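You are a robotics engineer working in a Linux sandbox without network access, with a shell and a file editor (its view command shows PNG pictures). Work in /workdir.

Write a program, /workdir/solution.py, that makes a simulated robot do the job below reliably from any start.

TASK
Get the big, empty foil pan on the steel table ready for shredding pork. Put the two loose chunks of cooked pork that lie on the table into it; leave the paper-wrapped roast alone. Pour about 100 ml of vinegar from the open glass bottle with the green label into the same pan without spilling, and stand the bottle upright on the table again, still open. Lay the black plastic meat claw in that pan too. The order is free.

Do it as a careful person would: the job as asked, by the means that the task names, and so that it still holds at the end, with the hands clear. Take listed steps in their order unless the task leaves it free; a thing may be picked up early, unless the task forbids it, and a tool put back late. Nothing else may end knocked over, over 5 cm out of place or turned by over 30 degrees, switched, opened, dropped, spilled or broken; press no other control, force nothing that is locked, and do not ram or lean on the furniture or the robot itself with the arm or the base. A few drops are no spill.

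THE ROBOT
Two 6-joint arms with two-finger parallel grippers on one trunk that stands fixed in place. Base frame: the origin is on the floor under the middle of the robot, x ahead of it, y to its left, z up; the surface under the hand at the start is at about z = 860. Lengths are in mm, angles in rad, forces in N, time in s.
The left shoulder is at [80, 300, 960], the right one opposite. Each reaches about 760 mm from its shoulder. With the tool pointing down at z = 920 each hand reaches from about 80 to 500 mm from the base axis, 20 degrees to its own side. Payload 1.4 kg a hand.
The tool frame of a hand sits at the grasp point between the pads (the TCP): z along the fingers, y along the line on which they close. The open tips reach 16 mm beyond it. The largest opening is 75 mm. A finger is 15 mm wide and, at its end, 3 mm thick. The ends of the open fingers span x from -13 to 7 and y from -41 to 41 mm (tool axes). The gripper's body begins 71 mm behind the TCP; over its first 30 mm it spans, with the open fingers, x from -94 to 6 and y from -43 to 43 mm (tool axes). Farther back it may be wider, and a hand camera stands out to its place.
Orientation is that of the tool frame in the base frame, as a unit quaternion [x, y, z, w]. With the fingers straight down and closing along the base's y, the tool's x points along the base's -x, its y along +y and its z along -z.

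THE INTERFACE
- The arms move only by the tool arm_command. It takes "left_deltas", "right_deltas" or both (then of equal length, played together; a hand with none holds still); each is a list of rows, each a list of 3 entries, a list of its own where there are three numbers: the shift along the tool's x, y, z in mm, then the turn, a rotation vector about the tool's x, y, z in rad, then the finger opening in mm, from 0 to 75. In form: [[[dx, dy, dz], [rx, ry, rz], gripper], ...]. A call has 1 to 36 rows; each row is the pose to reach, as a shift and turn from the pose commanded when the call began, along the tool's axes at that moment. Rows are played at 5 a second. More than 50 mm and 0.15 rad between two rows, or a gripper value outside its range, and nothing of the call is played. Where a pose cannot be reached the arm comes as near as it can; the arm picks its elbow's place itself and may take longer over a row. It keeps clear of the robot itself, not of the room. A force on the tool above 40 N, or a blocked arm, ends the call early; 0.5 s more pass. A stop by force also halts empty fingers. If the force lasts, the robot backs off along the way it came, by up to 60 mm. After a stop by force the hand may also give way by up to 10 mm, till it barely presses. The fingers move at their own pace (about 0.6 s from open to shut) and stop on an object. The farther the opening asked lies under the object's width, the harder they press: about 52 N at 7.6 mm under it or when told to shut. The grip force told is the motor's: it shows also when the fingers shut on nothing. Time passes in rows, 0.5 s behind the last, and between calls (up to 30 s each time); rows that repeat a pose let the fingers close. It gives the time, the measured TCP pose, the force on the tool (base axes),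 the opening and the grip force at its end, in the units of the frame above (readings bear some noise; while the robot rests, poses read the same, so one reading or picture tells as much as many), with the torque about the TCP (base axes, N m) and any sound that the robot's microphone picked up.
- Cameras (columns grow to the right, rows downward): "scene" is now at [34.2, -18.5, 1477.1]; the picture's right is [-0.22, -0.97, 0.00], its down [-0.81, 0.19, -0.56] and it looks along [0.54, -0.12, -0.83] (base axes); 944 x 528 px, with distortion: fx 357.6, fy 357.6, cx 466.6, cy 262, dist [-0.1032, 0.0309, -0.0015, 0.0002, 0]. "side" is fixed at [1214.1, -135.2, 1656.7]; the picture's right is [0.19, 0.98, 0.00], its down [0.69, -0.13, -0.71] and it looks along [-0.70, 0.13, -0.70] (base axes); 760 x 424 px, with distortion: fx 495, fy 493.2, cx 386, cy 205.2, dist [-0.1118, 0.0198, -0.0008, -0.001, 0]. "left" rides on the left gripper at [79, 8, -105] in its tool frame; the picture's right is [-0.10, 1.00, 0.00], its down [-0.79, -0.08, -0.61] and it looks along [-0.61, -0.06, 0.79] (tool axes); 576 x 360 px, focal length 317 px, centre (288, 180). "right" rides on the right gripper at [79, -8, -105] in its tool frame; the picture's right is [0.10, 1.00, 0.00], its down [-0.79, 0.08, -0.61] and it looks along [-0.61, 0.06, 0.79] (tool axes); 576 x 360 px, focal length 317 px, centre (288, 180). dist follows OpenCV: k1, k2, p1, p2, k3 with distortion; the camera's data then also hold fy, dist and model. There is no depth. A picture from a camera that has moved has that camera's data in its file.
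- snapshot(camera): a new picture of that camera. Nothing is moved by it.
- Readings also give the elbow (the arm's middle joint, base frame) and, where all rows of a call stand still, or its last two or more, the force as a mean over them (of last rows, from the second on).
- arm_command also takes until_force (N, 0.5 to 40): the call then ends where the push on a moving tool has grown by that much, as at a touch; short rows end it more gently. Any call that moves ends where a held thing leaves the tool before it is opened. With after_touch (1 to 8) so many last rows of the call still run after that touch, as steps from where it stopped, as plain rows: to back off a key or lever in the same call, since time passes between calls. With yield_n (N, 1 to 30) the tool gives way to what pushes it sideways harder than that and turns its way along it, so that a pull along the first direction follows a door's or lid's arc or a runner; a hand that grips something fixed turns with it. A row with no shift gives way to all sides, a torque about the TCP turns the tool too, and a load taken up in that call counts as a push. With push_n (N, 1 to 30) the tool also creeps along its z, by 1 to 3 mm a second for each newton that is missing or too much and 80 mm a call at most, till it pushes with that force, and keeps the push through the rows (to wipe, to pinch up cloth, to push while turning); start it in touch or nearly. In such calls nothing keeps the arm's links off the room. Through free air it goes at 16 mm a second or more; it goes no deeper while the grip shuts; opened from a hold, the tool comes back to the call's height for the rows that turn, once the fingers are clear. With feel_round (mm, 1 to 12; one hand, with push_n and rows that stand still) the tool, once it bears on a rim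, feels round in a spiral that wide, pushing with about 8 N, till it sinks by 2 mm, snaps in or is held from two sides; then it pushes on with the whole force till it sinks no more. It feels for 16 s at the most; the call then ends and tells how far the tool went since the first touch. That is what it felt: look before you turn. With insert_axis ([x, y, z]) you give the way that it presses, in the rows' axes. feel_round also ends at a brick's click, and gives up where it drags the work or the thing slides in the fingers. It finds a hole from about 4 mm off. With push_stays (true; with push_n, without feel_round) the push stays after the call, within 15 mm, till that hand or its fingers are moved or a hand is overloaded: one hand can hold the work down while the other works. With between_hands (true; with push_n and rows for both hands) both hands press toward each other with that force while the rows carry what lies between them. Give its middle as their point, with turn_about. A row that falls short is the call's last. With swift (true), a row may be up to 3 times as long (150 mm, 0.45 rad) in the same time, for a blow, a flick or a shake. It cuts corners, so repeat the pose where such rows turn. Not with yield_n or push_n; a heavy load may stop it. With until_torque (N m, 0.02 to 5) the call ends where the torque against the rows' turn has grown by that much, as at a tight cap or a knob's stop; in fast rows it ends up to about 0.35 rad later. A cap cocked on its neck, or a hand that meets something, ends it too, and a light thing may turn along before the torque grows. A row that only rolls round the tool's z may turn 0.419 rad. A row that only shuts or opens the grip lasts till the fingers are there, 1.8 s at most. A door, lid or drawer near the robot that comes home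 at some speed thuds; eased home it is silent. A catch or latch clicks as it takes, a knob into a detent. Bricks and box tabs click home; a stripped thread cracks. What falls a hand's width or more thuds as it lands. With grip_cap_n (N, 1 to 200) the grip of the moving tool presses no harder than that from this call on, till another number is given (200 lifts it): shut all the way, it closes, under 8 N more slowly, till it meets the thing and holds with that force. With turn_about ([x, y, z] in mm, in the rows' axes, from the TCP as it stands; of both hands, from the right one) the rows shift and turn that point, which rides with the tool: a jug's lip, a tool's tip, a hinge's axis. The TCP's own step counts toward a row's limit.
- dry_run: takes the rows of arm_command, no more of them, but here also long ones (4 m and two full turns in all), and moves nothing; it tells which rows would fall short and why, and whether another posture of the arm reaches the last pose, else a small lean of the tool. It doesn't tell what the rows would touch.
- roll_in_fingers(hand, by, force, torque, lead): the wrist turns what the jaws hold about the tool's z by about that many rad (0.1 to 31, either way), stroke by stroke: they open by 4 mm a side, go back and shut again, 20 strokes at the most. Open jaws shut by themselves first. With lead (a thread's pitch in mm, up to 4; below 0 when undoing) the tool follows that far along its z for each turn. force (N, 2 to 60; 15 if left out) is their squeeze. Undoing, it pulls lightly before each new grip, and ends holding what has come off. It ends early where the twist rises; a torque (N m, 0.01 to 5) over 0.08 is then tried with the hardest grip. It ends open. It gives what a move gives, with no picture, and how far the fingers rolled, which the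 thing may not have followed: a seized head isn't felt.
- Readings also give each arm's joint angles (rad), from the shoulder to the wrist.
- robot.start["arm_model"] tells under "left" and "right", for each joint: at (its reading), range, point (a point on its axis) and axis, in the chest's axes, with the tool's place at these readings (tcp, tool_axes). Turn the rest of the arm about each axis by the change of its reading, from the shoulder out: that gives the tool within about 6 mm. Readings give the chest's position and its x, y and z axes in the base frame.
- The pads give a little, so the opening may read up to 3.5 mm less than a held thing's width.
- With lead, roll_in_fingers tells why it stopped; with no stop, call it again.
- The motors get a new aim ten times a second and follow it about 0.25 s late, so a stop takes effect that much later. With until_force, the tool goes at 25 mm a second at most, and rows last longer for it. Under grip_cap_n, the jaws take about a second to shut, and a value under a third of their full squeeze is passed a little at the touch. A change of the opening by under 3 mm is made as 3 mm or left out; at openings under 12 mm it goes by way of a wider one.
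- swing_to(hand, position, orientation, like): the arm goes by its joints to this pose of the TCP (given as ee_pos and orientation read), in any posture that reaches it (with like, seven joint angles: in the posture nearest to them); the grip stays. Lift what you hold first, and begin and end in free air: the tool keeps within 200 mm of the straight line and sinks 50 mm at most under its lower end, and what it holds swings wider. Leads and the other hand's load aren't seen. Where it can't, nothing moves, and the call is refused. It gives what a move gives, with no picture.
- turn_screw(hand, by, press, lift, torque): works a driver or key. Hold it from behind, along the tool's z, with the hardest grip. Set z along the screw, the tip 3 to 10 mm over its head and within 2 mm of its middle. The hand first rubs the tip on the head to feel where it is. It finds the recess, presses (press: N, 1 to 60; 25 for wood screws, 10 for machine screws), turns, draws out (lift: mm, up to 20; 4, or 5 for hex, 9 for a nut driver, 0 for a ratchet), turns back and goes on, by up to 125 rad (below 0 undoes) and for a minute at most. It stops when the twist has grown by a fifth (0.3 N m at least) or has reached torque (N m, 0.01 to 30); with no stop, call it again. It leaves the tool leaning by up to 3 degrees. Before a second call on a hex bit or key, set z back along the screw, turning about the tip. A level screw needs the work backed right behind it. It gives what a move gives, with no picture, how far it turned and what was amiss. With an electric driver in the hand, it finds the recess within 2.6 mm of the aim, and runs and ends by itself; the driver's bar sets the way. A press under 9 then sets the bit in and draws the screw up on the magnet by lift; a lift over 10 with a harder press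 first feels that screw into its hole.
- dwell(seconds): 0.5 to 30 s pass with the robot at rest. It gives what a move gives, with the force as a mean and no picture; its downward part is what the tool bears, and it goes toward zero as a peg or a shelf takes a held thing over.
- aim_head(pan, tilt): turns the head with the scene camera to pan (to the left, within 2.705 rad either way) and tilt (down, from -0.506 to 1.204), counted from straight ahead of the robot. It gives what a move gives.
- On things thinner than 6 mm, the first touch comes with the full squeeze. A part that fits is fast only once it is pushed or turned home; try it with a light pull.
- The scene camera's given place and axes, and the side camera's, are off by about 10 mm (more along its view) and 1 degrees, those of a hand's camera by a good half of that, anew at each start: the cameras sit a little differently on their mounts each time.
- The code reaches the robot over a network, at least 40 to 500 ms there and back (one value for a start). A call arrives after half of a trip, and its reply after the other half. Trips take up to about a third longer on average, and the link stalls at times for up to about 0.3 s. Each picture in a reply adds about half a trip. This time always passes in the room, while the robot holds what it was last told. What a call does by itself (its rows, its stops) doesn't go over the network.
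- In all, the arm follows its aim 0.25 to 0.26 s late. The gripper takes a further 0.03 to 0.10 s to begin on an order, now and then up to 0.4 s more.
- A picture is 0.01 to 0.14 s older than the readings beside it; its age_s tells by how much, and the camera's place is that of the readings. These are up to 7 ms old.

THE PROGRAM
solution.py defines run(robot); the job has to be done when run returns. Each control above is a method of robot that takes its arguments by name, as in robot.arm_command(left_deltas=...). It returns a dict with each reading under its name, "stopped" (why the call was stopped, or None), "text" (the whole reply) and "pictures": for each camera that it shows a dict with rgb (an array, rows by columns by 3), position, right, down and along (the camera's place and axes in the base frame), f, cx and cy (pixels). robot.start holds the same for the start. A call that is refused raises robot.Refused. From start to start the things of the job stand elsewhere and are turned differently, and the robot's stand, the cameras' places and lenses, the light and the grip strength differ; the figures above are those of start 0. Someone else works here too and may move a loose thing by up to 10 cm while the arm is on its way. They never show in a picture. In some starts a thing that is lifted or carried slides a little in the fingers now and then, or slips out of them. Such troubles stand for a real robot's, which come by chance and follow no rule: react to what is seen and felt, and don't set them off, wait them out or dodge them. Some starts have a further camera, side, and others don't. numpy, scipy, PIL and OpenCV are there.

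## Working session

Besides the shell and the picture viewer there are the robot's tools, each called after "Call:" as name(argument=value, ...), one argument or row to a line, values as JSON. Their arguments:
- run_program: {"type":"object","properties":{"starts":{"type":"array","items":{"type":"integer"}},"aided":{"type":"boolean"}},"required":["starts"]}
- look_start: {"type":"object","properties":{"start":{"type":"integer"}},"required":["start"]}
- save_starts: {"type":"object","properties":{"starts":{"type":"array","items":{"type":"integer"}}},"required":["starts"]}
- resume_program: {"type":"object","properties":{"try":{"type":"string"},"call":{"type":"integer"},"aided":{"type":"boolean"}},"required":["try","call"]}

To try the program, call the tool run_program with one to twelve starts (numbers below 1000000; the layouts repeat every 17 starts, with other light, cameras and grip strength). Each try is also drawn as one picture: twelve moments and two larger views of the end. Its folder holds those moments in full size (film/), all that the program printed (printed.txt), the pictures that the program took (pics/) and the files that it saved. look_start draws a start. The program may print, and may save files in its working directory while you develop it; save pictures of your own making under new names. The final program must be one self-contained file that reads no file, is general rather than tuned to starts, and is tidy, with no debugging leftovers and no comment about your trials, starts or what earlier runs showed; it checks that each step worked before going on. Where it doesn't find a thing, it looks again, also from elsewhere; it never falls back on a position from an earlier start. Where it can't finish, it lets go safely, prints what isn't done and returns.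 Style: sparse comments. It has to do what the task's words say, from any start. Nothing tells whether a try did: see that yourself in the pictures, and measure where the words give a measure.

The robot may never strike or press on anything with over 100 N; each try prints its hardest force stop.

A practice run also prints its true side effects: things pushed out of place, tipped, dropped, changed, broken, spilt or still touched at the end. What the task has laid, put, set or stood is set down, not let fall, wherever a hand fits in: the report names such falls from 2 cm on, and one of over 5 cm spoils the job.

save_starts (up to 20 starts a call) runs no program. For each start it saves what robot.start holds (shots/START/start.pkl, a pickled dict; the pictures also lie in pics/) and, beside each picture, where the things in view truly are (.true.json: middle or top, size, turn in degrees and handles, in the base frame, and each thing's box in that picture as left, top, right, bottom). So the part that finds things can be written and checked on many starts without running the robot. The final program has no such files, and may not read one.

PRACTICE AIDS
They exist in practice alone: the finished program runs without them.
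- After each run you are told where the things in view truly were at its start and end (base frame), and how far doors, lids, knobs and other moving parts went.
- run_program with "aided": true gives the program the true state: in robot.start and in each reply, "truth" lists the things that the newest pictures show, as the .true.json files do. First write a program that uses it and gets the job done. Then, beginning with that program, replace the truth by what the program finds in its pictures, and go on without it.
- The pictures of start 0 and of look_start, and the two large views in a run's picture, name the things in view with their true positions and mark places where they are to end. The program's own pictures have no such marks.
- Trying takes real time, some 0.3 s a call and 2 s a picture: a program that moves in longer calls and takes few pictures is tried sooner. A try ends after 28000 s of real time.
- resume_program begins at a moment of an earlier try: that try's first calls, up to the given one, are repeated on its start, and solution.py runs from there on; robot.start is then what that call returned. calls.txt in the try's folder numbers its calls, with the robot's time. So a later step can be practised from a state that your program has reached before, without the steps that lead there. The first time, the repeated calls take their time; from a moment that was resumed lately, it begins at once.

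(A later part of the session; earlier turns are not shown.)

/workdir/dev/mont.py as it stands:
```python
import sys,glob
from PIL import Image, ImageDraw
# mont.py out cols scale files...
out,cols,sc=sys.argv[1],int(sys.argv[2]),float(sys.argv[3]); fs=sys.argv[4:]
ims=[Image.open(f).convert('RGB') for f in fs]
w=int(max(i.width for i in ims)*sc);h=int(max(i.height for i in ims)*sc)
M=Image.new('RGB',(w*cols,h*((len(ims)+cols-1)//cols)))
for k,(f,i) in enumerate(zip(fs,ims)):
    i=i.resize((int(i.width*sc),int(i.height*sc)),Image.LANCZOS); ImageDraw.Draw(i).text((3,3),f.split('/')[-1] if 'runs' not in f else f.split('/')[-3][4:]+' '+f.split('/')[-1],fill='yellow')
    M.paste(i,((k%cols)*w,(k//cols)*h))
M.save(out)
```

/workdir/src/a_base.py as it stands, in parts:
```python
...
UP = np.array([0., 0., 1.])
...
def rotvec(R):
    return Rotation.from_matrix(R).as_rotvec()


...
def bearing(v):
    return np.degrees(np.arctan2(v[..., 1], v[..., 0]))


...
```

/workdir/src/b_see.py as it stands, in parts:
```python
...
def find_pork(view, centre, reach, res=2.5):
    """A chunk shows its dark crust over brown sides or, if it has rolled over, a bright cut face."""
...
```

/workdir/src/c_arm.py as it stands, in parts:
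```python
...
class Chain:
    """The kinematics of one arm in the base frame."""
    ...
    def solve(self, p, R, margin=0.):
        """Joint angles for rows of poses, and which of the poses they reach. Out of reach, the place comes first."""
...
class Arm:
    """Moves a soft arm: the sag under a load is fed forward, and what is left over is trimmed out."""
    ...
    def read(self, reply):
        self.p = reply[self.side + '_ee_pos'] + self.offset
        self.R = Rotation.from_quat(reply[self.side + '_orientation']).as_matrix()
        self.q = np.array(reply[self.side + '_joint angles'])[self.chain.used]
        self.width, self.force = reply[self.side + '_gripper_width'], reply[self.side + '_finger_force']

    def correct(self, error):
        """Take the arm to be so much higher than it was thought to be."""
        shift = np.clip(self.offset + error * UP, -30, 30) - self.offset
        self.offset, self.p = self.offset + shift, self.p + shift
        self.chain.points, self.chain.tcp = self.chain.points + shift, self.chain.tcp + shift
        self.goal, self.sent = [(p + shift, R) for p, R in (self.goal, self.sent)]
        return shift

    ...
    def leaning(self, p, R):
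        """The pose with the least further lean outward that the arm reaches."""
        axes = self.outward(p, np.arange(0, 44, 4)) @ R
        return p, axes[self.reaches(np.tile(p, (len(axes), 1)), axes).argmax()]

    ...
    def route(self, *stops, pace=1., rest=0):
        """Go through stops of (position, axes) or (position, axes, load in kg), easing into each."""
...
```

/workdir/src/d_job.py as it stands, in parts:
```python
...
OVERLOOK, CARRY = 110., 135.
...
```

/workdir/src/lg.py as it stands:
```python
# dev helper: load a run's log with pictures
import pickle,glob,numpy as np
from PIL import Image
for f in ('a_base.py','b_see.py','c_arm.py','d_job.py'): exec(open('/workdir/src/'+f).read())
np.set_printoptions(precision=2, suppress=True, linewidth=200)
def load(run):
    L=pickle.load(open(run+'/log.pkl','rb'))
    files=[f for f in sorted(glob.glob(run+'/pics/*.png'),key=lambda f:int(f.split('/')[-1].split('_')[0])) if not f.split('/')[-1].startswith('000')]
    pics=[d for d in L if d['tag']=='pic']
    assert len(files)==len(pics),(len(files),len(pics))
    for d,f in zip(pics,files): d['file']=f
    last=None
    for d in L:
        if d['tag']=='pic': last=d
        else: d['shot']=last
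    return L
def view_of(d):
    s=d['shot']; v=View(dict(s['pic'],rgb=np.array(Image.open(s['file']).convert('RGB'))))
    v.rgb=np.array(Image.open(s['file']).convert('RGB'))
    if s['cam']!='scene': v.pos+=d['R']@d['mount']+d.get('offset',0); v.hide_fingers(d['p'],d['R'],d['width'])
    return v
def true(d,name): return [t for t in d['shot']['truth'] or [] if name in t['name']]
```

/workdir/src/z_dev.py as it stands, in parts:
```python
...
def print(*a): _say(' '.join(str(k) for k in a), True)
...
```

```bash
cd /workdir && P=runs/019_start3/pics; python dev/mont.py dev/m.png 3 1 $P/020_right.png $P/028_right.png $P/031_right.png $P/041_right.png $P/064_right.png $P/075_right.png $P/077_right.png $P/102_right.png $P/114_right.png runs/019_start2/pics/0{28,29,30,31,32}_right.png 2>&1 | tail -1; ls runs/019_start2/pics | grep png | head -12 | tr '\n' ' '
```

```text
FileNotFoundError: [Errno 2] No such file or directory: 'runs/019_start2/pics/028_right.png'
000_left.png 000_right.png 000_scene.png 000_side.png 003_left.png 007_right.png 009_scene.png 013_right.png 016_right.png 021_right.png 031_right.png 033_right.png 
```

```bash
cd /workdir && P=runs/019_start3/pics; python dev/mont.py dev/m.png 3 1 $P/020_right.png $P/028_right.png $P/031_right.png $P/041_right.png $P/064_right.png $P/075_right.png $P/077_right.png $P/102_right.png $P/114_right.png runs/019_start2/pics/0{21,31,33}_right.png
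```

```text
(no output)
```

View /workdir/dev/m.png

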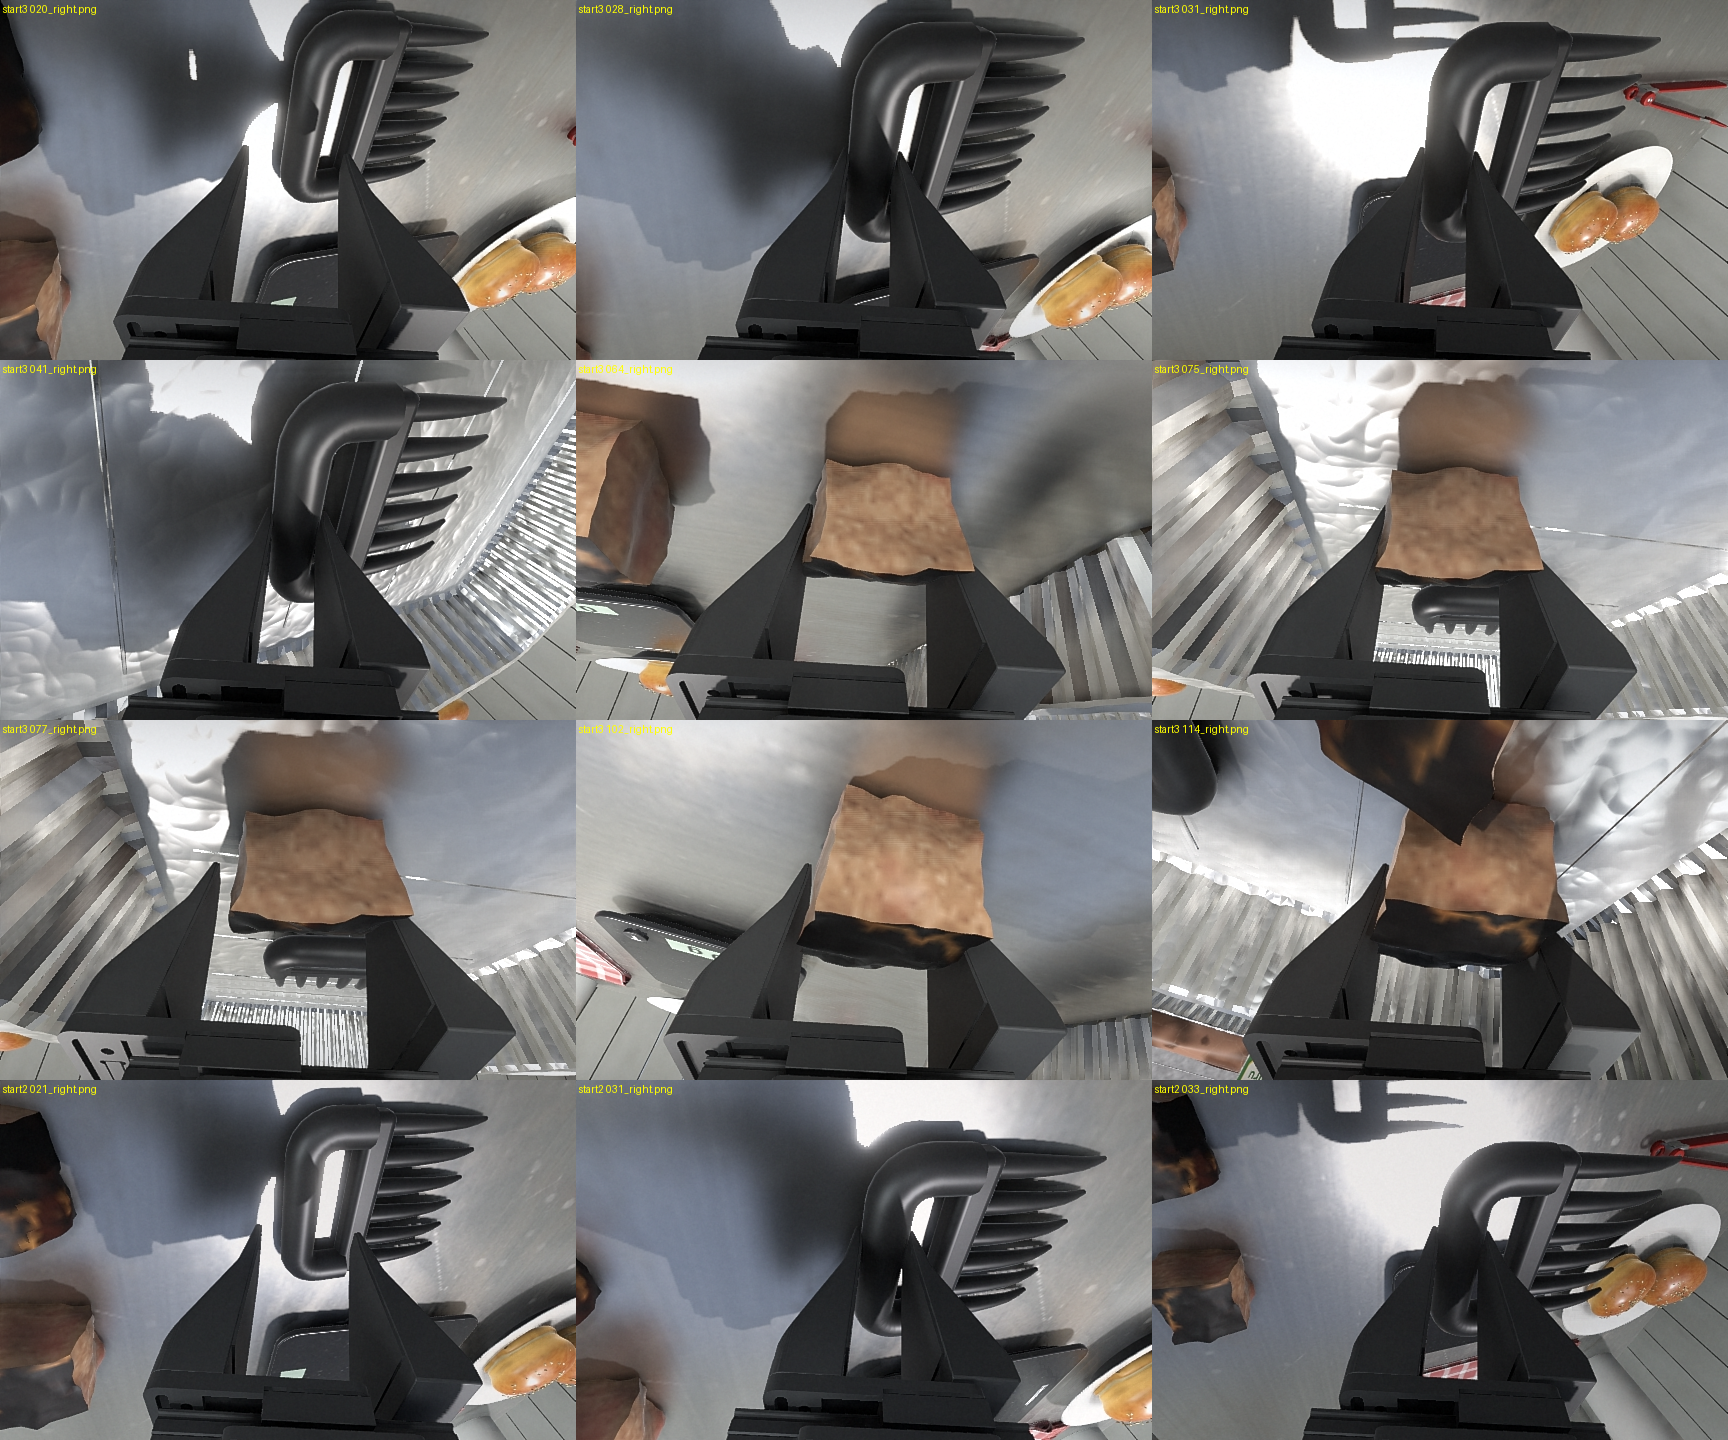

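```bash
cd /workdir/src && python - <<'EOF'
exec(open('lg.py').read())
for run in ('019_start3','019_start2'):
  L=load('../runs/'+run)
  for d in L:
    if d['tag'] in('shut','placed','open'):
        z=d['R'][:,2]
        print(d['tag'],d['n'],d['p'].round(0),d['offset'][2],'lean %.0f head %.0f'%(np.degrees(np.arccos(-z[2])),bearing(z)),'q',d['q'].round(2),'F',d['last']['right_force'],[(t['name'][:5],t['centre'],t['tilt']) for t in d['shot']['truth'] if any(k in t['name'] for k in('pork','pan','claw'))])
EOF
ls ../runs/019_start3/film; sed -n 55,66p ../runs/019_start3/calls.txt
```

```text
shut 24 [ 586. -275.  891.] 18.0 lean 20 head 6 q [-0.05  0.78  1.22  0.8   1.52  1.39] F [-5.8, -1.5, 7.7] [('piece', [436.0, -260.0, 885.0], 0), ('big f', [630.0, -10.0, 900.0], 0), ('piece', [432.0, -380.0, 887.0], 0), ('meat ', [634.0, -265.0, 871.0], 0)]
placed 34 [608. -28. 895.] 18.0 lean 25 head 10 q [0.42 1.04 0.77 0.91 1.68 1.85] F [-11.4, -5.3, -1.0] [('piece', [436.0, -260.0, 885.0], 0), ('big f', [630.0, -10.0, 900.0], 0), ('piece', [432.0, -380.0, 887.0], 0), ('meat ', [652.0, -11.0, 881.0], 6)]
open 36 [612. -26. 899.] 18.0 lean 26 head 10 q [0.42 1.04 0.76 0.9  1.68 1.85] F [-0.6, -0.5, 1.5] [('piece', [436.0, -260.0, 885.0], 0), ('big f', [629.0, -10.0, 900.0], 0), ('piece', [432.0, -380.0, 887.0], 0), ('meat ', [653.0, -11.0, 875.0], 0)]
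shut 54 [ 432. -262.  891.] 18.0 lean 18 head 6 q [ 0.1   0.34  1.86  0.63  1.57 -0.  ] F [-0.7, -0.3, 2.3] [('piece', [436.0, -260.0, 885.0], 0), ('big f', [629.0, -10.0, 900.0], 0), ('piece', [432.0, -380.0, 887.0], 0), ('meat ', [652.0, -11.0, 875.0], 0)]
placed 63 [551. -56. 933.] 18.0 lean 25 head 9 q [0.47 0.99 0.64 1.1  1.7  0.4 ] F [-10.4, -6.2, 5.3] [('piece', [526.0, -64.0, 889.0], 0), ('big f', [629.0, -10.0, 900.0], 0), ('piece', [432.0, -380.0, 887.0], 0), ('meat ', [653.0, -11.0, 875.0], 0)]
open 65 [536. -64. 899.] 18.0 lean 19 head 2 q [0.47 1.04 0.64 1.15 1.7  0.4 ] F [-11.8, -6.2, -2.3] [('piece', [529.0, -57.0, 889.0], 0), ('big f', [632.0, -3.0, 900.0], 0), ('piece', [432.0, -380.0, 887.0], 0), ('meat ', [656.0, -5.0, 875.0], 0)]
shut 86 [ 448. -375.  893.] 18.0 lean 19 head -5 q [-0.16  0.39  1.78  0.65  1.55 -0.38] F [0.1, -0.5, 6.6] [('piece', [529.0, -57.0, 889.0], 0), ('big f', [632.0, -3.0, 900.0], 0), ('piece', [432.0, -378.0, 889.0], 4), ('meat ', [656.0, -5.0, 875.0], 0)]
placed 96 [492.  17. 906.] 18.0 lean 19 head 79 q [ 0.64  1.    0.7   1.19  1.35 -1.12] F [-12.4, -8.7, -1.0] [('piece', [529.0, -57.0, 889.0], 0), ('big f', [632.0, -3.0, 900.0], 0), ('piece', [484.0, 7.0, 894.0], 8), ('meat ', [656.0, -5.0, 875.0], 0)]
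open 98 [494.  19. 904.] 18.0 lean 19 head 78 q [ 0.64  1.03  0.66  1.2   1.35 -1.12] F [-4.4, -3.2, 0.1] [('piece', [529.0, -57.0, 889.0], 0), ('big f', [632.0, -3.0, 900.0], 0), ('piece', [487.0, 8.0, 891.0], 0), ('meat ', [656.0, -5.0, 875.0], 0)]
shut 26 [ 588. -262.  876.] -10.0 lean 17 head -1 q [-0.01  0.78  1.16  0.9   1.57  1.56] F [-6.3, 0.0, -0.2] [('piece', [436.0, -260.0, 885.0], 0), ('big f', [630.0, -10.0, 900.0], 0), ('piece', [432.0, -380.0, 887.0], 0), ('meat ', [636.0, -270.0, 871.0], 0)]
placed 35 [564. -13. 881.] -10.0 lean 18 head 0 q [0.49 1.   0.74 1.13 1.71 2.01] F [11.6, 5.8, 5.6] [('piece', [436.0, -260.0, 885.0], 0), ('big f', [630.0, -10.0, 900.0], 0), ('piece', [432.0, -380.0, 887.0], 0), ('meat ', [613.0, -25.0, 876.0], 1)]
open 37 [568. -12. 884.] -10.0 lean 19 head 1 q [0.49 1.   0.74 1.11 1.72 2.02] F [1.2, -0.3, 2.1] [('piece', [436.0, -260.0, 885.0], 0), ('big f', [628.0, -9.0, 900.0], 0), ('piece', [432.0, -380.0, 887.0], 0), ('meat ', [613.0, -24.0, 875.0], 0)]
shut 60 [ 414. -258.  888.] -10.0 lean 18 head 3 q [0.11 0.24 1.87 0.71 1.59 0.11] F [-0.5, 0.8, 2.5] [('piece', [436.0, -260.0, 885.0], 0), ('big f', [628.0, -9.0, 900.0], 0), ('piece', [432.0, -380.0, 887.0], 0), ('meat ', [610.0, -24.0, 875.0], 0)]
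placed 69 [462.  57. 899.] -10.0 lean 30 head 25 q [0.73 0.75 1.12 0.76 1.71 0.52] F [4.3, 3.0, 3.2] [('piece', [489.0, 55.0, 894.0], 7), ('big f', [628.0, -9.0, 900.0], 0), ('piece', [432.0, -380.0, 887.0], 0), ('meat ', [610.0, -24.0, 875.0], 0)]
open 71 [463.  58. 898.] -10.0 lean 31 head 25 q [0.73 0.75 1.12 0.75 1.72 0.52] F [2.1, 1.0, 1.4] [('piece', [490.0, 56.0, 889.0], 0), ('big f', [628.0, -9.0, 900.0], 0), ('piece', [432.0, -380.0, 887.0], 0), ('meat ', [610.0, -24.0, 875.0], 0)]
shut 93 [ 427. -382.  888.] -10.0 lean 12 head -16 q [-0.19  0.41  1.64  0.89  1.59 -0.2 ] F [-2.3, 0.8, 0.9] [('piece', [490.0, 56.0, 889.0], 0), ('big f', [628.0, -9.0, 900.0], 0), ('piece', [433.0, -380.0, 887.0], 1), ('meat ', [610.0, -24.0, 875.0], 0)]
placed 103 [463. -58. 895.] -10.0 lean 11 head -29 q [0.55 0.96 0.71 1.39 1.73 0.57] F [2.1, -0.1, 2.4] [('piece', [490.0, 56.0, 889.0], 0), ('big f', [628.0, -9.0, 900.0], 0), ('piece', [471.0, -65.0, 893.0], 5), ('meat ', [610.0, -24.0, 875.0], 0)]
open 105 [460. -59. 894.] -10.0 lean 10 head -33 q [0.55 0.96 0.71 1.4  1.73 0.57] F [-0.4, -1.3, 1.3] [('piece', [490.0, 56.0, 889.0], 0), ('big f', [628.0, -9.0, 900.0], 0), ('piece', [471.0, -66.0, 891.0], 0), ('meat ', [610.0, -24.0, 875.0], 0)]
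00_0s.png
01_23s.png
02_37s.png
03_60s.png
04_79s.png
05_99s.png
06_112s.png
07_139s.png
08_156s.png
09_192s.png
10_234s.png
11_270s.png
55 79.2 s arm_command
56 79.3 s snapshot
57 80.5 s aim_head
58 80.5 s snapshot
59 85.2 s arm_command
60 87.3 s arm_command
61 88.0 s arm_command
62 89.8 s arm_command
63 89.9 s snapshot
64 91.7 s arm_command
65 91.8 s snapshot
66 93.2 s arm_command
```

```bash
cd /workdir/src && python - <<'EOF'
exec(open('lg.py').read())
for run in ('019_start3','019_start2','019_start13'):
  L=load('../runs/'+run)
  for d in L:
    if d['tag'] in('placed','open'):
        print(d['tag'],d['n'],'p',d['p'].round(0),'goal',d['goal'][0].round(0),'sent-goal',(d['sent'][0]-d['goal'][0]).round(0),np.degrees(rotvec(d['sent'][1]@d['goal'][1].T)).round(1),'q',d['q'])
st=pickle.load(open('../shots/3/start.pkl','rb')); c=Chain(st,'right'); print(c.range,c.rest,c.points)
L=load('../runs/019_start3'); d=[d for d in L if d['tag']=='placed'][1]; print(d['last']['text'])
EOF
python - <<'EOF'
import json
for f in ('075','077'): print({k:v for k,v in json.load(open(f'/workdir/runs/019_start3/pics/{f}_right.json')).items() if k in('position','age_s','time')})
EOF
```

```text
placed 34 p [608. -28. 895.] goal [608. -27. 895.] sent-goal [-2.  0. -4.] [-0.4 -0.  -0.2] q [0.42 1.04 0.77 0.91 1.68 1.85]
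open 36 p [612. -26. 899.] goal [608. -27. 895.] sent-goal [-2.  0. -4.] [-0.4 -0.  -0.2] q [0.42 1.04 0.76 0.9  1.68 1.85]
placed 63 p [551. -56. 933.] goal [536. -63. 892.] sent-goal [ 3.  2. -1.] [ 0.4 -0.7 -0.1] q [0.47 0.99 0.64 1.1  1.7  0.4 ]
open 65 p [536. -64. 899.] goal [536. -63. 892.] sent-goal [ 3.  2. -1.] [ 0.4 -0.7 -0.1] q [0.47 1.04 0.64 1.15 1.71 0.4 ]
placed 96 p [492.  17. 906.] goal [492.  18. 894.] sent-goal [4. 2. 1.] [ 0.5 -1.2  0. ] q [ 0.64  1.    0.7   1.19  1.35 -1.12]
open 98 p [494.  19. 904.] goal [492.  18. 894.] sent-goal [4. 2. 1.] [ 0.5 -1.2  0. ] q [ 0.64  1.03  0.66  1.2   1.35 -1.12]
placed 35 p [564. -13. 881.] goal [562. -15. 877.] sent-goal [-2.  0. -7.] [-0.9  1.  -0. ] q [0.49 1.   0.73 1.13 1.71 2.01]
open 37 p [568. -12. 884.] goal [562. -15. 877.] sent-goal [-2.  0. -7.] [-0.9  1.  -0. ] q [0.49 1.   0.73 1.11 1.72 2.02]
placed 69 p [462.  57. 899.] goal [463.  58. 899.] sent-goal [-0. -1. -4.] [-0.3  0.2 -0. ] q [0.73 0.75 1.11 0.76 1.71 0.52]
open 71 p [463.  58. 898.] goal [463.  58. 899.] sent-goal [-0. -1. -4.] [-0.3  0.2 -0. ] q [0.73 0.75 1.12 0.75 1.72 0.52]
placed 103 p [463. -58. 895.] goal [475. -50. 889.] sent-goal [-17. -10.   2.] [-2.4  3.3  0.1] q [0.55 0.96 0.71 1.39 1.73 0.57]
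open 105 p [460. -59. 894.] goal [475. -50. 889.] sent-goal [-17. -10.   2.] [-2.4  3.3  0.1] q [0.55 0.96 0.71 1.4  1.73 0.57]
placed 34 p [614.  90. 889.] goal [609.  87. 886.] sent-goal [ 4.  2. -2.] [ 0.6 -0.3 -0.2] q [0.54 1.21 0.54 0.69 1.52 1.68]
open 36 p [617.  92. 894.] goal [609.  87. 886.] sent-goal [ 4.  2. -2.] [ 0.6 -0.3 -0.2] q [0.54 1.2  0.56 0.67 1.52 1.68]
placed 64 p [463. 137. 900.] goal [463. 135. 899.] sent-goal [ 1.  3. -2.] [ 0.5  0.2 -0.1] q [0.86 0.97 0.79 0.79 1.85 0.62]
open 66 p [463. 137. 900.] goal [463. 135. 899.] sent-goal [ 1.  3. -2.] [ 0.5  0.2 -0.1] q [0.86 0.97 0.79 0.79 1.85 0.62]
placed 98 p [536.  40. 904.] goal [536.  40. 898.] sent-goal [ 1.  1. -1.] [-0.2  0.1 -0.1] q [0.61 0.99 0.71 0.9  1.69 0.57]
open 100 p [536.  39. 903.] goal [536.  40. 898.] sent-goal [ 1.  1. -1.] [-0.2  0.1 -0.1] q [0.61 0.99 0.72 0.89 1.69 0.57]
[[-2.58  3.02]
 [-1.54  2.06]
 [ 0.03  3.05]
 [-1.54  1.54]
 [ 0.03  3.11]
 [-2.06  2.06]] [-0.    0.14  2.07  0.95  1.56 -0.  ] [[  59.9 -300.1  919. ]
 [  79.9 -300.2  959.9]
 [ 116.7 -300.3 1221.3]
 [ 349.5 -301.3 1124.2]
 [ 388.3 -301.5 1049.8]
 [ 348.4 -301.  1014.9]]
time: 89.8
left_ee_pos: [198.2, 499.5, 1021.2]
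left_orientation: [-0.458, 0.879, 0.061, 0.114]
left_force: [0.8, -0.9, 0.4]
left_ft_torque: [-0.01, 0.03, 0.04]
left_gripper_width: 75.1
left_finger_force: 0.1
left_joint angles: [-0.963, -0.171, 0.0, 1.805, 1.248, 1.573, -0.003]
left_elbow: [45.9, 280.0, 1220.1]
right_ee_pos: [551.0, -56.1, 915.4]
right_orientation: [-0.018, 0.976, 0.028, 0.213]
right_force: [-10.4, -6.2, 5.3]
right_ft_torque: [0.02, -0.04, -0.03]
right_gripper_width: 52.9
right_finger_force: 10.1
right_joint angles: [0.469, 0.986, 0.0, 0.639, 1.101, 1.702, 0.403]
right_elbow: [274.0, -191.2, 1106.1]
right joints allow a turn about the tool's z of: [1.571, -2.443]
chest position: [-0.3, -0.1, 959.9]
chest axes: [[1.0, 0.0, 0.0002], [0.0, 1.0, 0.0], [-0.0002, 0.0, 1.0]]
head pan, tilt: [0.0, 0.85]
{'position': [434.0, -72.6, 974.4], 'age_s': 0.036}
{'position': [427.0, -76.4, 953.9], 'age_s': 0.057}
```

```bash
cd /workdir/src && cat > t27.py <<'EOF'
exec(open('lg.py').read())
class Rb:
    def __init__(s,st): s.start=st
for run,st,k in (('019_start3',3,1),('019_start2',2,2)):
    L=load('../runs/'+run); d=[d for d in L if d['tag']=='placed'][k]
    a=Arm(Rb(pickle.load(open(f'../shots/{st}/start.pkl','rb'))),'right'); a.correct(d['offset'][2]); a.load=.15
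    p,R=d['goal']; p=p-UP
    def send(poses,**k):
        for pp,RR in poses:
            q,ok=a.chain.solve(pp[None],RR[None]); print('   ',pp.round(0),round(np.degrees(np.arccos(-RR[2,2])),1),q[0],ok)
        print()
    a.send=send
    a.goal=a.leaning(p+CARRY*UP,R); print(run,'lean',np.degrees(np.arccos(-a.goal[1][2,2])),np.degrees(np.arccos(-R[2,2])))
    a.route((p+25*UP,R),pace=.6); a.route((p+UP,R,.05),pace=.3)
EOF
python t27.py; sed -n 97,104p ../runs/019_start2/calls.txt
```

```text
019_start3 lean 29.340821593723103 18.00000000000003
    [ 538.  -62. 1028.] 30.2 [0.47 0.92 0.4  1.31 1.7  0.41] [ True]
    [ 538.  -62. 1013.] 28.6 [0.47 0.92 0.45 1.29 1.7  0.41] [ True]
    [538. -62. 990.] 26.2 [0.47 0.95 0.48 1.28 1.7  0.41] [ True]
    [538. -62. 966.] 23.5 [0.47 1.   0.48 1.28 1.7  0.41] [ True]
    [538. -62. 943.] 21.2 [0.47 1.06 0.44 1.29 1.7  0.41] [ True]
    [538. -62. 928.] 19.6 [0.47 1.11 0.4  1.32 1.7  0.41] [ True]
    [538. -62. 922.] 19.0 [0.47 1.14 0.37 1.33 1.7  0.41] [ True]

    [538. -62. 915.] 18.8 [0.47 1.11 0.46 1.27 1.7  0.41] [ True]
    [537. -63. 901.] 18.5 [0.47 1.08 0.57 1.2  1.7  0.41] [ True]
    [537. -63. 894.] 18.3 [0.47 1.07 0.61 1.16 1.7  0.41] [ True]

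019_start2 lean 25.426739382069044 12.000000000000018
    [ 477.  -49. 1024.] 25.9 [0.55 0.73 0.62 1.37 1.73 0.57] [ True]
    [ 477.  -49. 1008.] 23.8 [0.55 0.76 0.63 1.37 1.73 0.57] [ True]
    [477. -49. 986.] 20.8 [0.55 0.81 0.62 1.39 1.73 0.57] [ True]
    [477. -49. 961.] 17.5 [0.55 0.87 0.59 1.41 1.73 0.57] [ True]
    [476. -49. 939.] 14.8 [0.55 0.95 0.55 1.45 1.73 0.57] [ True]
    [476. -49. 924.] 13.1 [0.55 1.01 0.49 1.48 1.73 0.57] [ True]
    [476. -49. 918.] 12.5 [0.55 1.03 0.46 1.5  1.73 0.57] [ True]

    [476. -49. 912.] 12.4 [0.55 1.01 0.54 1.45 1.73 0.57] [ True]
    [476. -49. 898.] 12.2 [0.55 0.98 0.64 1.37 1.73 0.57] [ True]
    [476. -50. 891.] 12.2 [0.55 0.98 0.68 1.34 1.73 0.57] [ True]

97 133.6 s snapshot
98 138.8 s arm_command
99 140.8 s arm_command
100 141.6 s arm_command
101 142.5 s arm_command
102 143.7 s arm_command
103 143.8 s snapshot
104 145.7 s arm_command
```

```bash
cd /workdir/src && python - <<'EOF'
exec(open('lg.py').read())
L=load('../runs/019_start12')
for d in L:
    if d['tag'] in('shut','survey','spot') and 40<d['n']<125:
        print(d['tag'],d['n'],d['shot']['file'][-14:],d.get('p',np.zeros(3)).round(0),[(t['centre'],t['yaw'],t['tilt']) for t in d['shot']['truth'] if 'pork' in t['name']])
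print([t for t in d['shot']['truth'] if 'table top' in t['name']])
for r in sorted(glob.glob('../runs/019*')):
    L=load(r); print(r,[(d['tag'],round(d['q'][2],2)) for d in L if 'q' in d and d['q'][2]<.9])
EOF
sed -n 55,62p ../runs/019_start12/calls.txt; ls ../runs/019_start12/film
```

```text
survey 41 /050_scene.png [0. 0. 0.] [([436.0, -360.0, 885.0], 0.0, 0), ([432.0, -480.0, 887.0], 0.0, 0)]
spot 43 /053_right.png [ 389. -372. 1001.] [([436.0, -360.0, 885.0], 0.0, 0), ([432.0, -480.0, 887.0], 0.0, 0)]
spot 48 /058_right.png [ 414. -358.  940.] [([436.0, -360.0, 885.0], 0.0, 0), ([432.0, -480.0, 887.0], 0.0, 0)]
spot 51 /062_right.png [ 414. -357.  941.] [([436.0, -360.0, 885.0], 0.0, 0), ([432.0, -480.0, 887.0], 0.0, 0)]
shut 56 /068_right.png [ 425. -357.  889.] [([436.0, -357.0, 885.0], 4.0, 1), ([432.0, -480.0, 887.0], 0.0, 0)]
survey 64 /078_scene.png [0. 0. 0.] [([400.0, -376.0, 885.0], 1.0, 0), ([432.0, -480.0, 887.0], 0.0, 0)]
spot 66 /081_right.png [ 354. -386. 1000.] [([400.0, -376.0, 885.0], 1.0, 0), ([432.0, -480.0, 887.0], 0.0, 0)]
spot 69 /084_right.png [ 374. -373.  942.] [([400.0, -376.0, 885.0], 1.0, 0), ([432.0, -480.0, 887.0], 0.0, 0)]
spot 71 /086_right.png [ 376. -372.  941.] [([400.0, -376.0, 885.0], 1.0, 0), ([432.0, -480.0, 887.0], 0.0, 0)]
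shut 75 /091_right.png [ 387. -375.  886.] [([400.0, -374.0, 885.0], 5.0, 2), ([432.0, -480.0, 887.0], 0.0, 0)]
survey 82 /100_scene.png [0. 0. 0.] [([352.0, -378.0, 885.0], -2.0, 0), ([432.0, -480.0, 887.0], 0.0, 0)]
spot 84 /102_right.png [ 306. -391.  999.] [([352.0, -378.0, 885.0], -2.0, 0), ([432.0, -480.0, 887.0], 0.0, 0)]
spot 87 /106_right.png [ 330. -375.  941.] [([339.0, -452.0, 885.0], -2.0, 0), ([432.0, -480.0, 887.0], 0.0, 0)]
survey 91 /110_scene.png [0. 0. 0.] [([339.0, -452.0, 885.0], -2.0, 0), ([432.0, -480.0, 887.0], 0.0, 0)]
spot 93 /112_right.png [ 411. -502. 1002.] [([339.0, -452.0, 885.0], -2.0, 0), ([432.0, -480.0, 887.0], 0.0, 0)]
spot 95 /114_right.png [ 423. -474.  943.] [([339.0, -452.0, 885.0], -2.0, 0), ([432.0, -480.0, 887.0], 0.0, 0)]
spot 98 /118_right.png [ 424. -477.  942.] [([339.0, -452.0, 885.0], -2.0, 0), ([432.0, -480.0, 887.0], 0.0, 0)]
shut 106 /127_right.png [ 435. -478.  887.] [([339.0, -452.0, 885.0], -2.0, 0), ([434.0, -479.0, 888.0], 6.0, 3)]
survey 121 /144_scene.png [0. 0. 0.] [([339.0, -452.0, 885.0], -2.0, 0), ([484.0, -164.0, 891.0], 2.0, 0)]
spot 123 /146_right.png [ 293. -460. 1000.] [([339.0, -452.0, 885.0], -2.0, 0), ([484.0, -164.0, 891.0], 2.0, 0)]
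[]
../runs/019_start12 [('spot', np.float64(0.54)), ('spot', np.float64(0.78)), ('spot', np.float64(0.76)), ('down', np.float64(0.85)), ('shut', np.float64(0.86)), ('lifted', np.float64(0.75)), ('placed', np.float64(0.68)), ('open', np.float64(0.68))]
../runs/019_start13 [('lifted', np.float64(0.72)), ('placed', np.float64(0.54)), ('open', np.float64(0.56)), ('placed', np.float64(0.79)), ('open', np.float64(0.79)), ('placed', np.float64(0.71)), ('open', np.float64(0.72))]
../runs/019_start2 [('lifted', np.float64(0.66)), ('placed', np.float64(0.74)), ('open', np.float64(0.74)), ('placed', np.float64(0.71)), ('open', np.float64(0.71))]
../runs/019_start3 [('lifted', np.float64(0.79)), ('placed', np.float64(0.77)), ('open', np.float64(0.76)), ('placed', np.float64(0.64)), ('open', np.float64(0.64)), ('placed', np.float64(0.7)), ('open', np.float64(0.66))]
55 78.8 s arm_command
56 78.9 s snapshot
57 82.6 s arm_command
58 84.3 s dwell
59 85.9 s dwell
60 88.0 s arm_command
61 88.8 s arm_command
62 92.2 s arm_command
00_0s.png
01_23s.png
02_39s.png
03_66s.png
04_92s.png
05_112s.png
06_134s.png
07_166s.png
08_196s.png
09_247s.png
10_313s.png
11_364s.png
```

```bash
cd /workdir && grep -B2 "left the tool\|hold nothing" runs/01[4-9]*/notes.txt | grep -v "^--" | grep -v "down \|TEXT" | cut -c1-220
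```

```text
runs/014_start12/notes.txt-#86 t112 shut  | p[ 578.4 -358.8  876.7] e[0.6 0.2 0.7] r[ 0.2 -0.3  0.1] w21.3 f17 load0.000
runs/014_start12/notes.txt:Setback: stopped in row 7 (right hand): the held thing left the tool; the commanded pose is now the measured one
runs/014_start12/notes.txt-#146 t188 gauge [ 0.42 -0.   -0.    0.01] 0.523 32.750 0.059
runs/014_start12/notes.txt-#146 t188 gauge [ 0.42 -0.   -0.    0.01] 0.523 16.000 0.283
runs/014_start12/notes.txt:Setback: stopped in row 12 (left hand): the held thing left the tool; the commanded pose is now the measured one
runs/014_start12/notes.txt-#178 t233 gauge [ 0.06  1.09  0.01 -0.  ] 0.526 32.500 0.031
runs/014_start12/notes.txt-#178 t233 gauge [ 0.06  1.09  0.01 -0.  ] 0.526 16.250 0.292
runs/014_start12/notes.txt:Setback: stopped in row 12 (left hand): the held thing left the tool; the commanded pose is now the measured one
runs/014_start9/notes.txt-#231 t296 shut  | p[ 599.5 -147.   895.9] e[-9.5  9.2 19.9] r[0.8 3.2 1.5] w0.0 f5 load0.000
runs/014_start9/notes.txt:Setback: the fingers hold nothing
runs/015_start0/notes.txt-#64 t95 shut  | p[ 445.3 -387.5  888.1] e[ 0.3  0.  -1.9] r[ 0.2 -0.1 -0. ] w53.7 f8 load0.000
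runs/015_start0/notes.txt:Setback: the fingers hold nothing
runs/015_start12/notes.txt-#100 t131 shut  | p[ 439.3 -477.8  887.5] e[-0.6  1.6 -2.5] r[ 0.2 -0.3 -0.1] w53.6 f8 load0.000
runs/015_start12/notes.txt:Setback: stopped in row 8 (right hand): the held thing left the tool; the commanded pose is now the measured one
runs/015_start9/notes.txt-#140 t183 gauge [ 0.33  0.25 -0.01 -0.01] 0.205 -67.000 0.037
runs/015_start9/notes.txt-#140 t183 bottle lifted  | p[ 552.8  381.2 1092.6] e[ 2.3  0.7 -8.7] r[-0.3  0.5 -0.5] w23.8 f59 load0.630
runs/015_start9/notes.txt:Setback: the fingers hold nothing
runs/016_start12/notes.txt-50 [ 439. -478.  929.] 52.6 10.7 [([491.0, -165.0, 889.0], 3.0, 0), ([433.0, -480.0, 929.0], 6.0, 4)]
runs/016_start12/notes.txt-80 [ 440. -480.  962.] 49.2 0.0 [([491.0, -165.0, 889.0], 3.0, 0), ([384.0, -504.0, 889.0], -135.0, 93)]
runs/016_start12/notes.txt:stopped in row 1 (right hand): the held thing left the tool; the commanded pose is now the measured one
runs/017_start12/notes.txt-#93 t124 look 52.000 pork(481,-369 y27 s1.00) | p[ 469.8 -372.   948.9] e[-0.6 -0.4  6.9] r[-0.3 -0.6 -0.5] w74.7 f0 load0.000
runs/017_start12/notes.txt-#95 t124 look 52.000 pork(481,-369 y27 s1.00) | p[ 469.5 -368.8  947.1] e[ 0.  -2.2  5.1] r[-0.2 -0.4 -0.3] w74.7 f0 load0.000
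runs/017_start12/notes.txt:stopped in row 3 (right hand): the held thing left the tool; the commanded pose is now the measured one
runs/018_start9/notes.txt-#273 t443 gauge [-0.21 -3.3  -0.    0.  ] 0.363 15.750 0.157
runs/018_start9/notes.txt-#273 t443 gauge [-0.21 -3.3  -0.    0.  ] 0.363 -28.000 0.458
runs/018_start9/notes.txt:Setback: stopped in row 10 (left hand): the held thing left the tool; the commanded pose is now the measured one
runs/019_start12/notes.txt-#56 t79 shut  | p[ 424.6 -356.8  888.9] e[ 0.5  2.3 -1.1] r[ 0.5 -0.   0.5] w54.3 f9 load0.000
runs/019_start12/notes.txt:Setback: stopped in row 12 (right hand): the held thing left the tool; the commanded pose is now the measured one
runs/019_start12/notes.txt-#75 t108 shut  | p[ 387.4 -374.8  886.2] e[-0.6  0.4 -3.8] r[-0.1  0.3 -0.2] w53.8 f8 load0.000
runs/019_start12/notes.txt:Setback: stopped in row 12 (right hand): the held thing left the tool; the commanded pose is now the measured one
```

```bash
cd /workdir && P=runs/019_start12/pics; python dev/mont.py dev/m.png 3 1 $P/068_right.png $P/091_right.png $(ls $P/15[0-9]_right.png $P/16[0-3]_right.png) $P/127_right.png
```

```text
ls: cannot access 'runs/019_start12/pics/16[0-3]_right.png': No such file or directory
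```

View /workdir/dev/m.png

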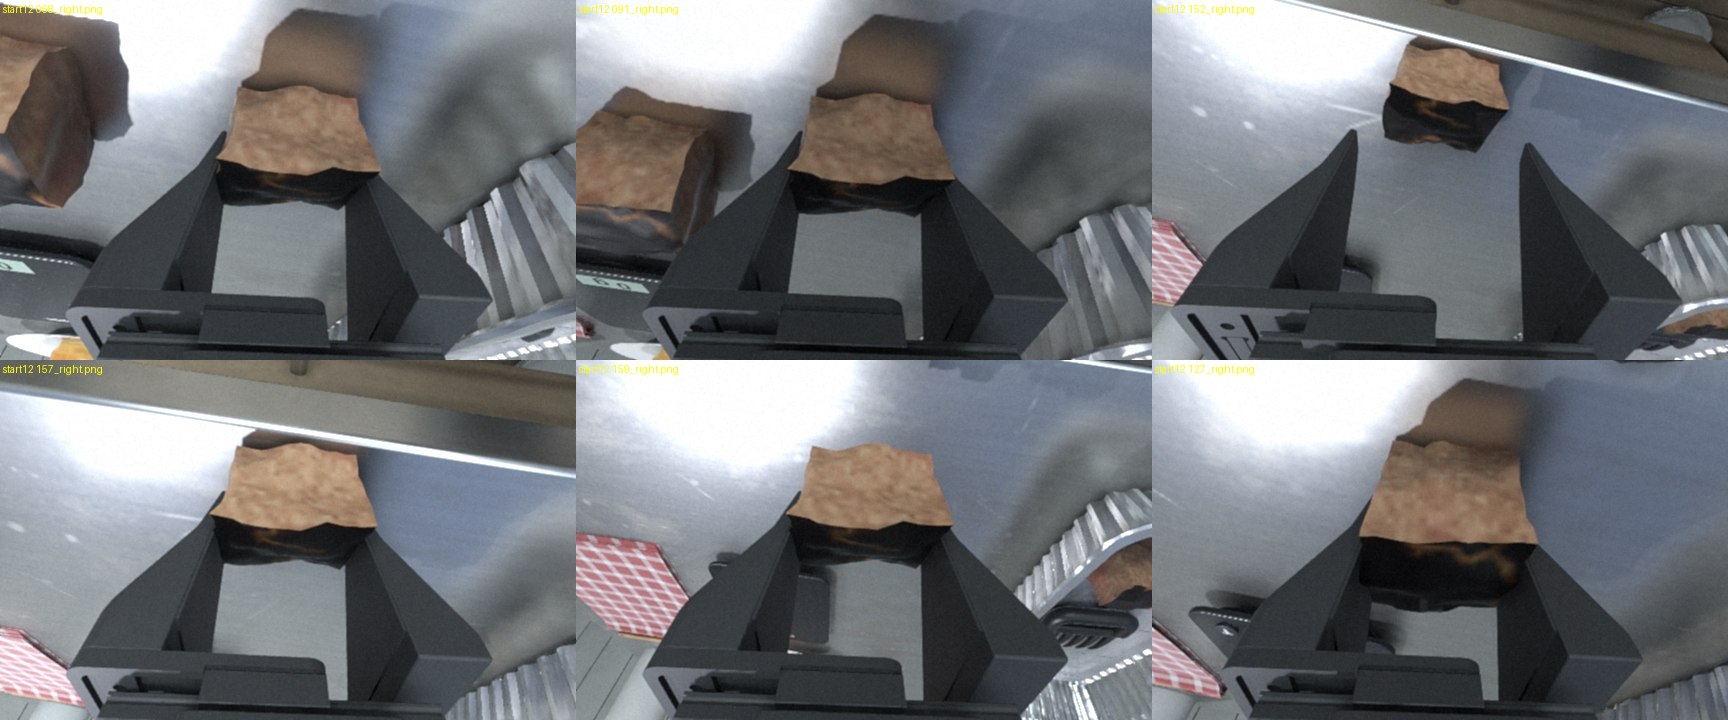

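```bash
cd /workdir/src && cat > t28.py <<'EOF'
exec(open('lg.py').read())
S=[]
for r in sorted(glob.glob('../runs/01[45789]_*')):
    L=load(r)
    for d in L:
        if d['tag'] in('spot','look'):
            th=d['a'][0 if d['tag']=='spot' else 1]
            if th[0]!='pork' or not true(d,'pork'): continue
            t=min(true(d,'pork'),key=lambda t:np.linalg.norm(t['centre'][:2]-th[1][:2]))
            S.append((r[8:],d,th,t))
pickle.dump(S,open('porks.pkl','wb')); print(len(S))
out=[]
for i,(r,d,th,t) in enumerate(S):
    if np.linalg.norm(t['centre'][:2]-th[1][:2])>40: continue
    v=view_of(d); fs=find_pork(v,th[1][:2],60,1.25)
    f=min(fs,key=lambda f:np.linalg.norm(f.at-th[1]),default=None)
    out.append((f.score if f and np.linalg.norm(f.at-th[1])<40 else 0,i,d['shot']['file']))
out.sort(); print([(round(s,2),i) for s,i,f in out[:30]])
import os; os.system('cd ..; python dev/mont.py dev/m.png 3 1 '+' '.join(f[3:] for s,i,f in out[:12]))
EOF
python t28.py
```

```text
166
[(0, 26), (0, 74), (0, 107), (0.22, 152), (0.22, 153), (0.22, 133), (0.22, 160), (0.23, 162), (0.24, 87), (0.24, 42), (0.24, 49), (0.24, 161), (0.25, 88), (0.25, 57), (0.26, 58), (0.26, 30), (0.26, 43), (0.26, 50), (0.27, 131), (0.27, 47), (0.27, 122), (0.27, 41), (0.27, 31), (0.27, 68), (0.27, 132), (0.27, 151), (0.27, 94), (0.28, 0), (0.28, 9), (0.28, 106)]
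```

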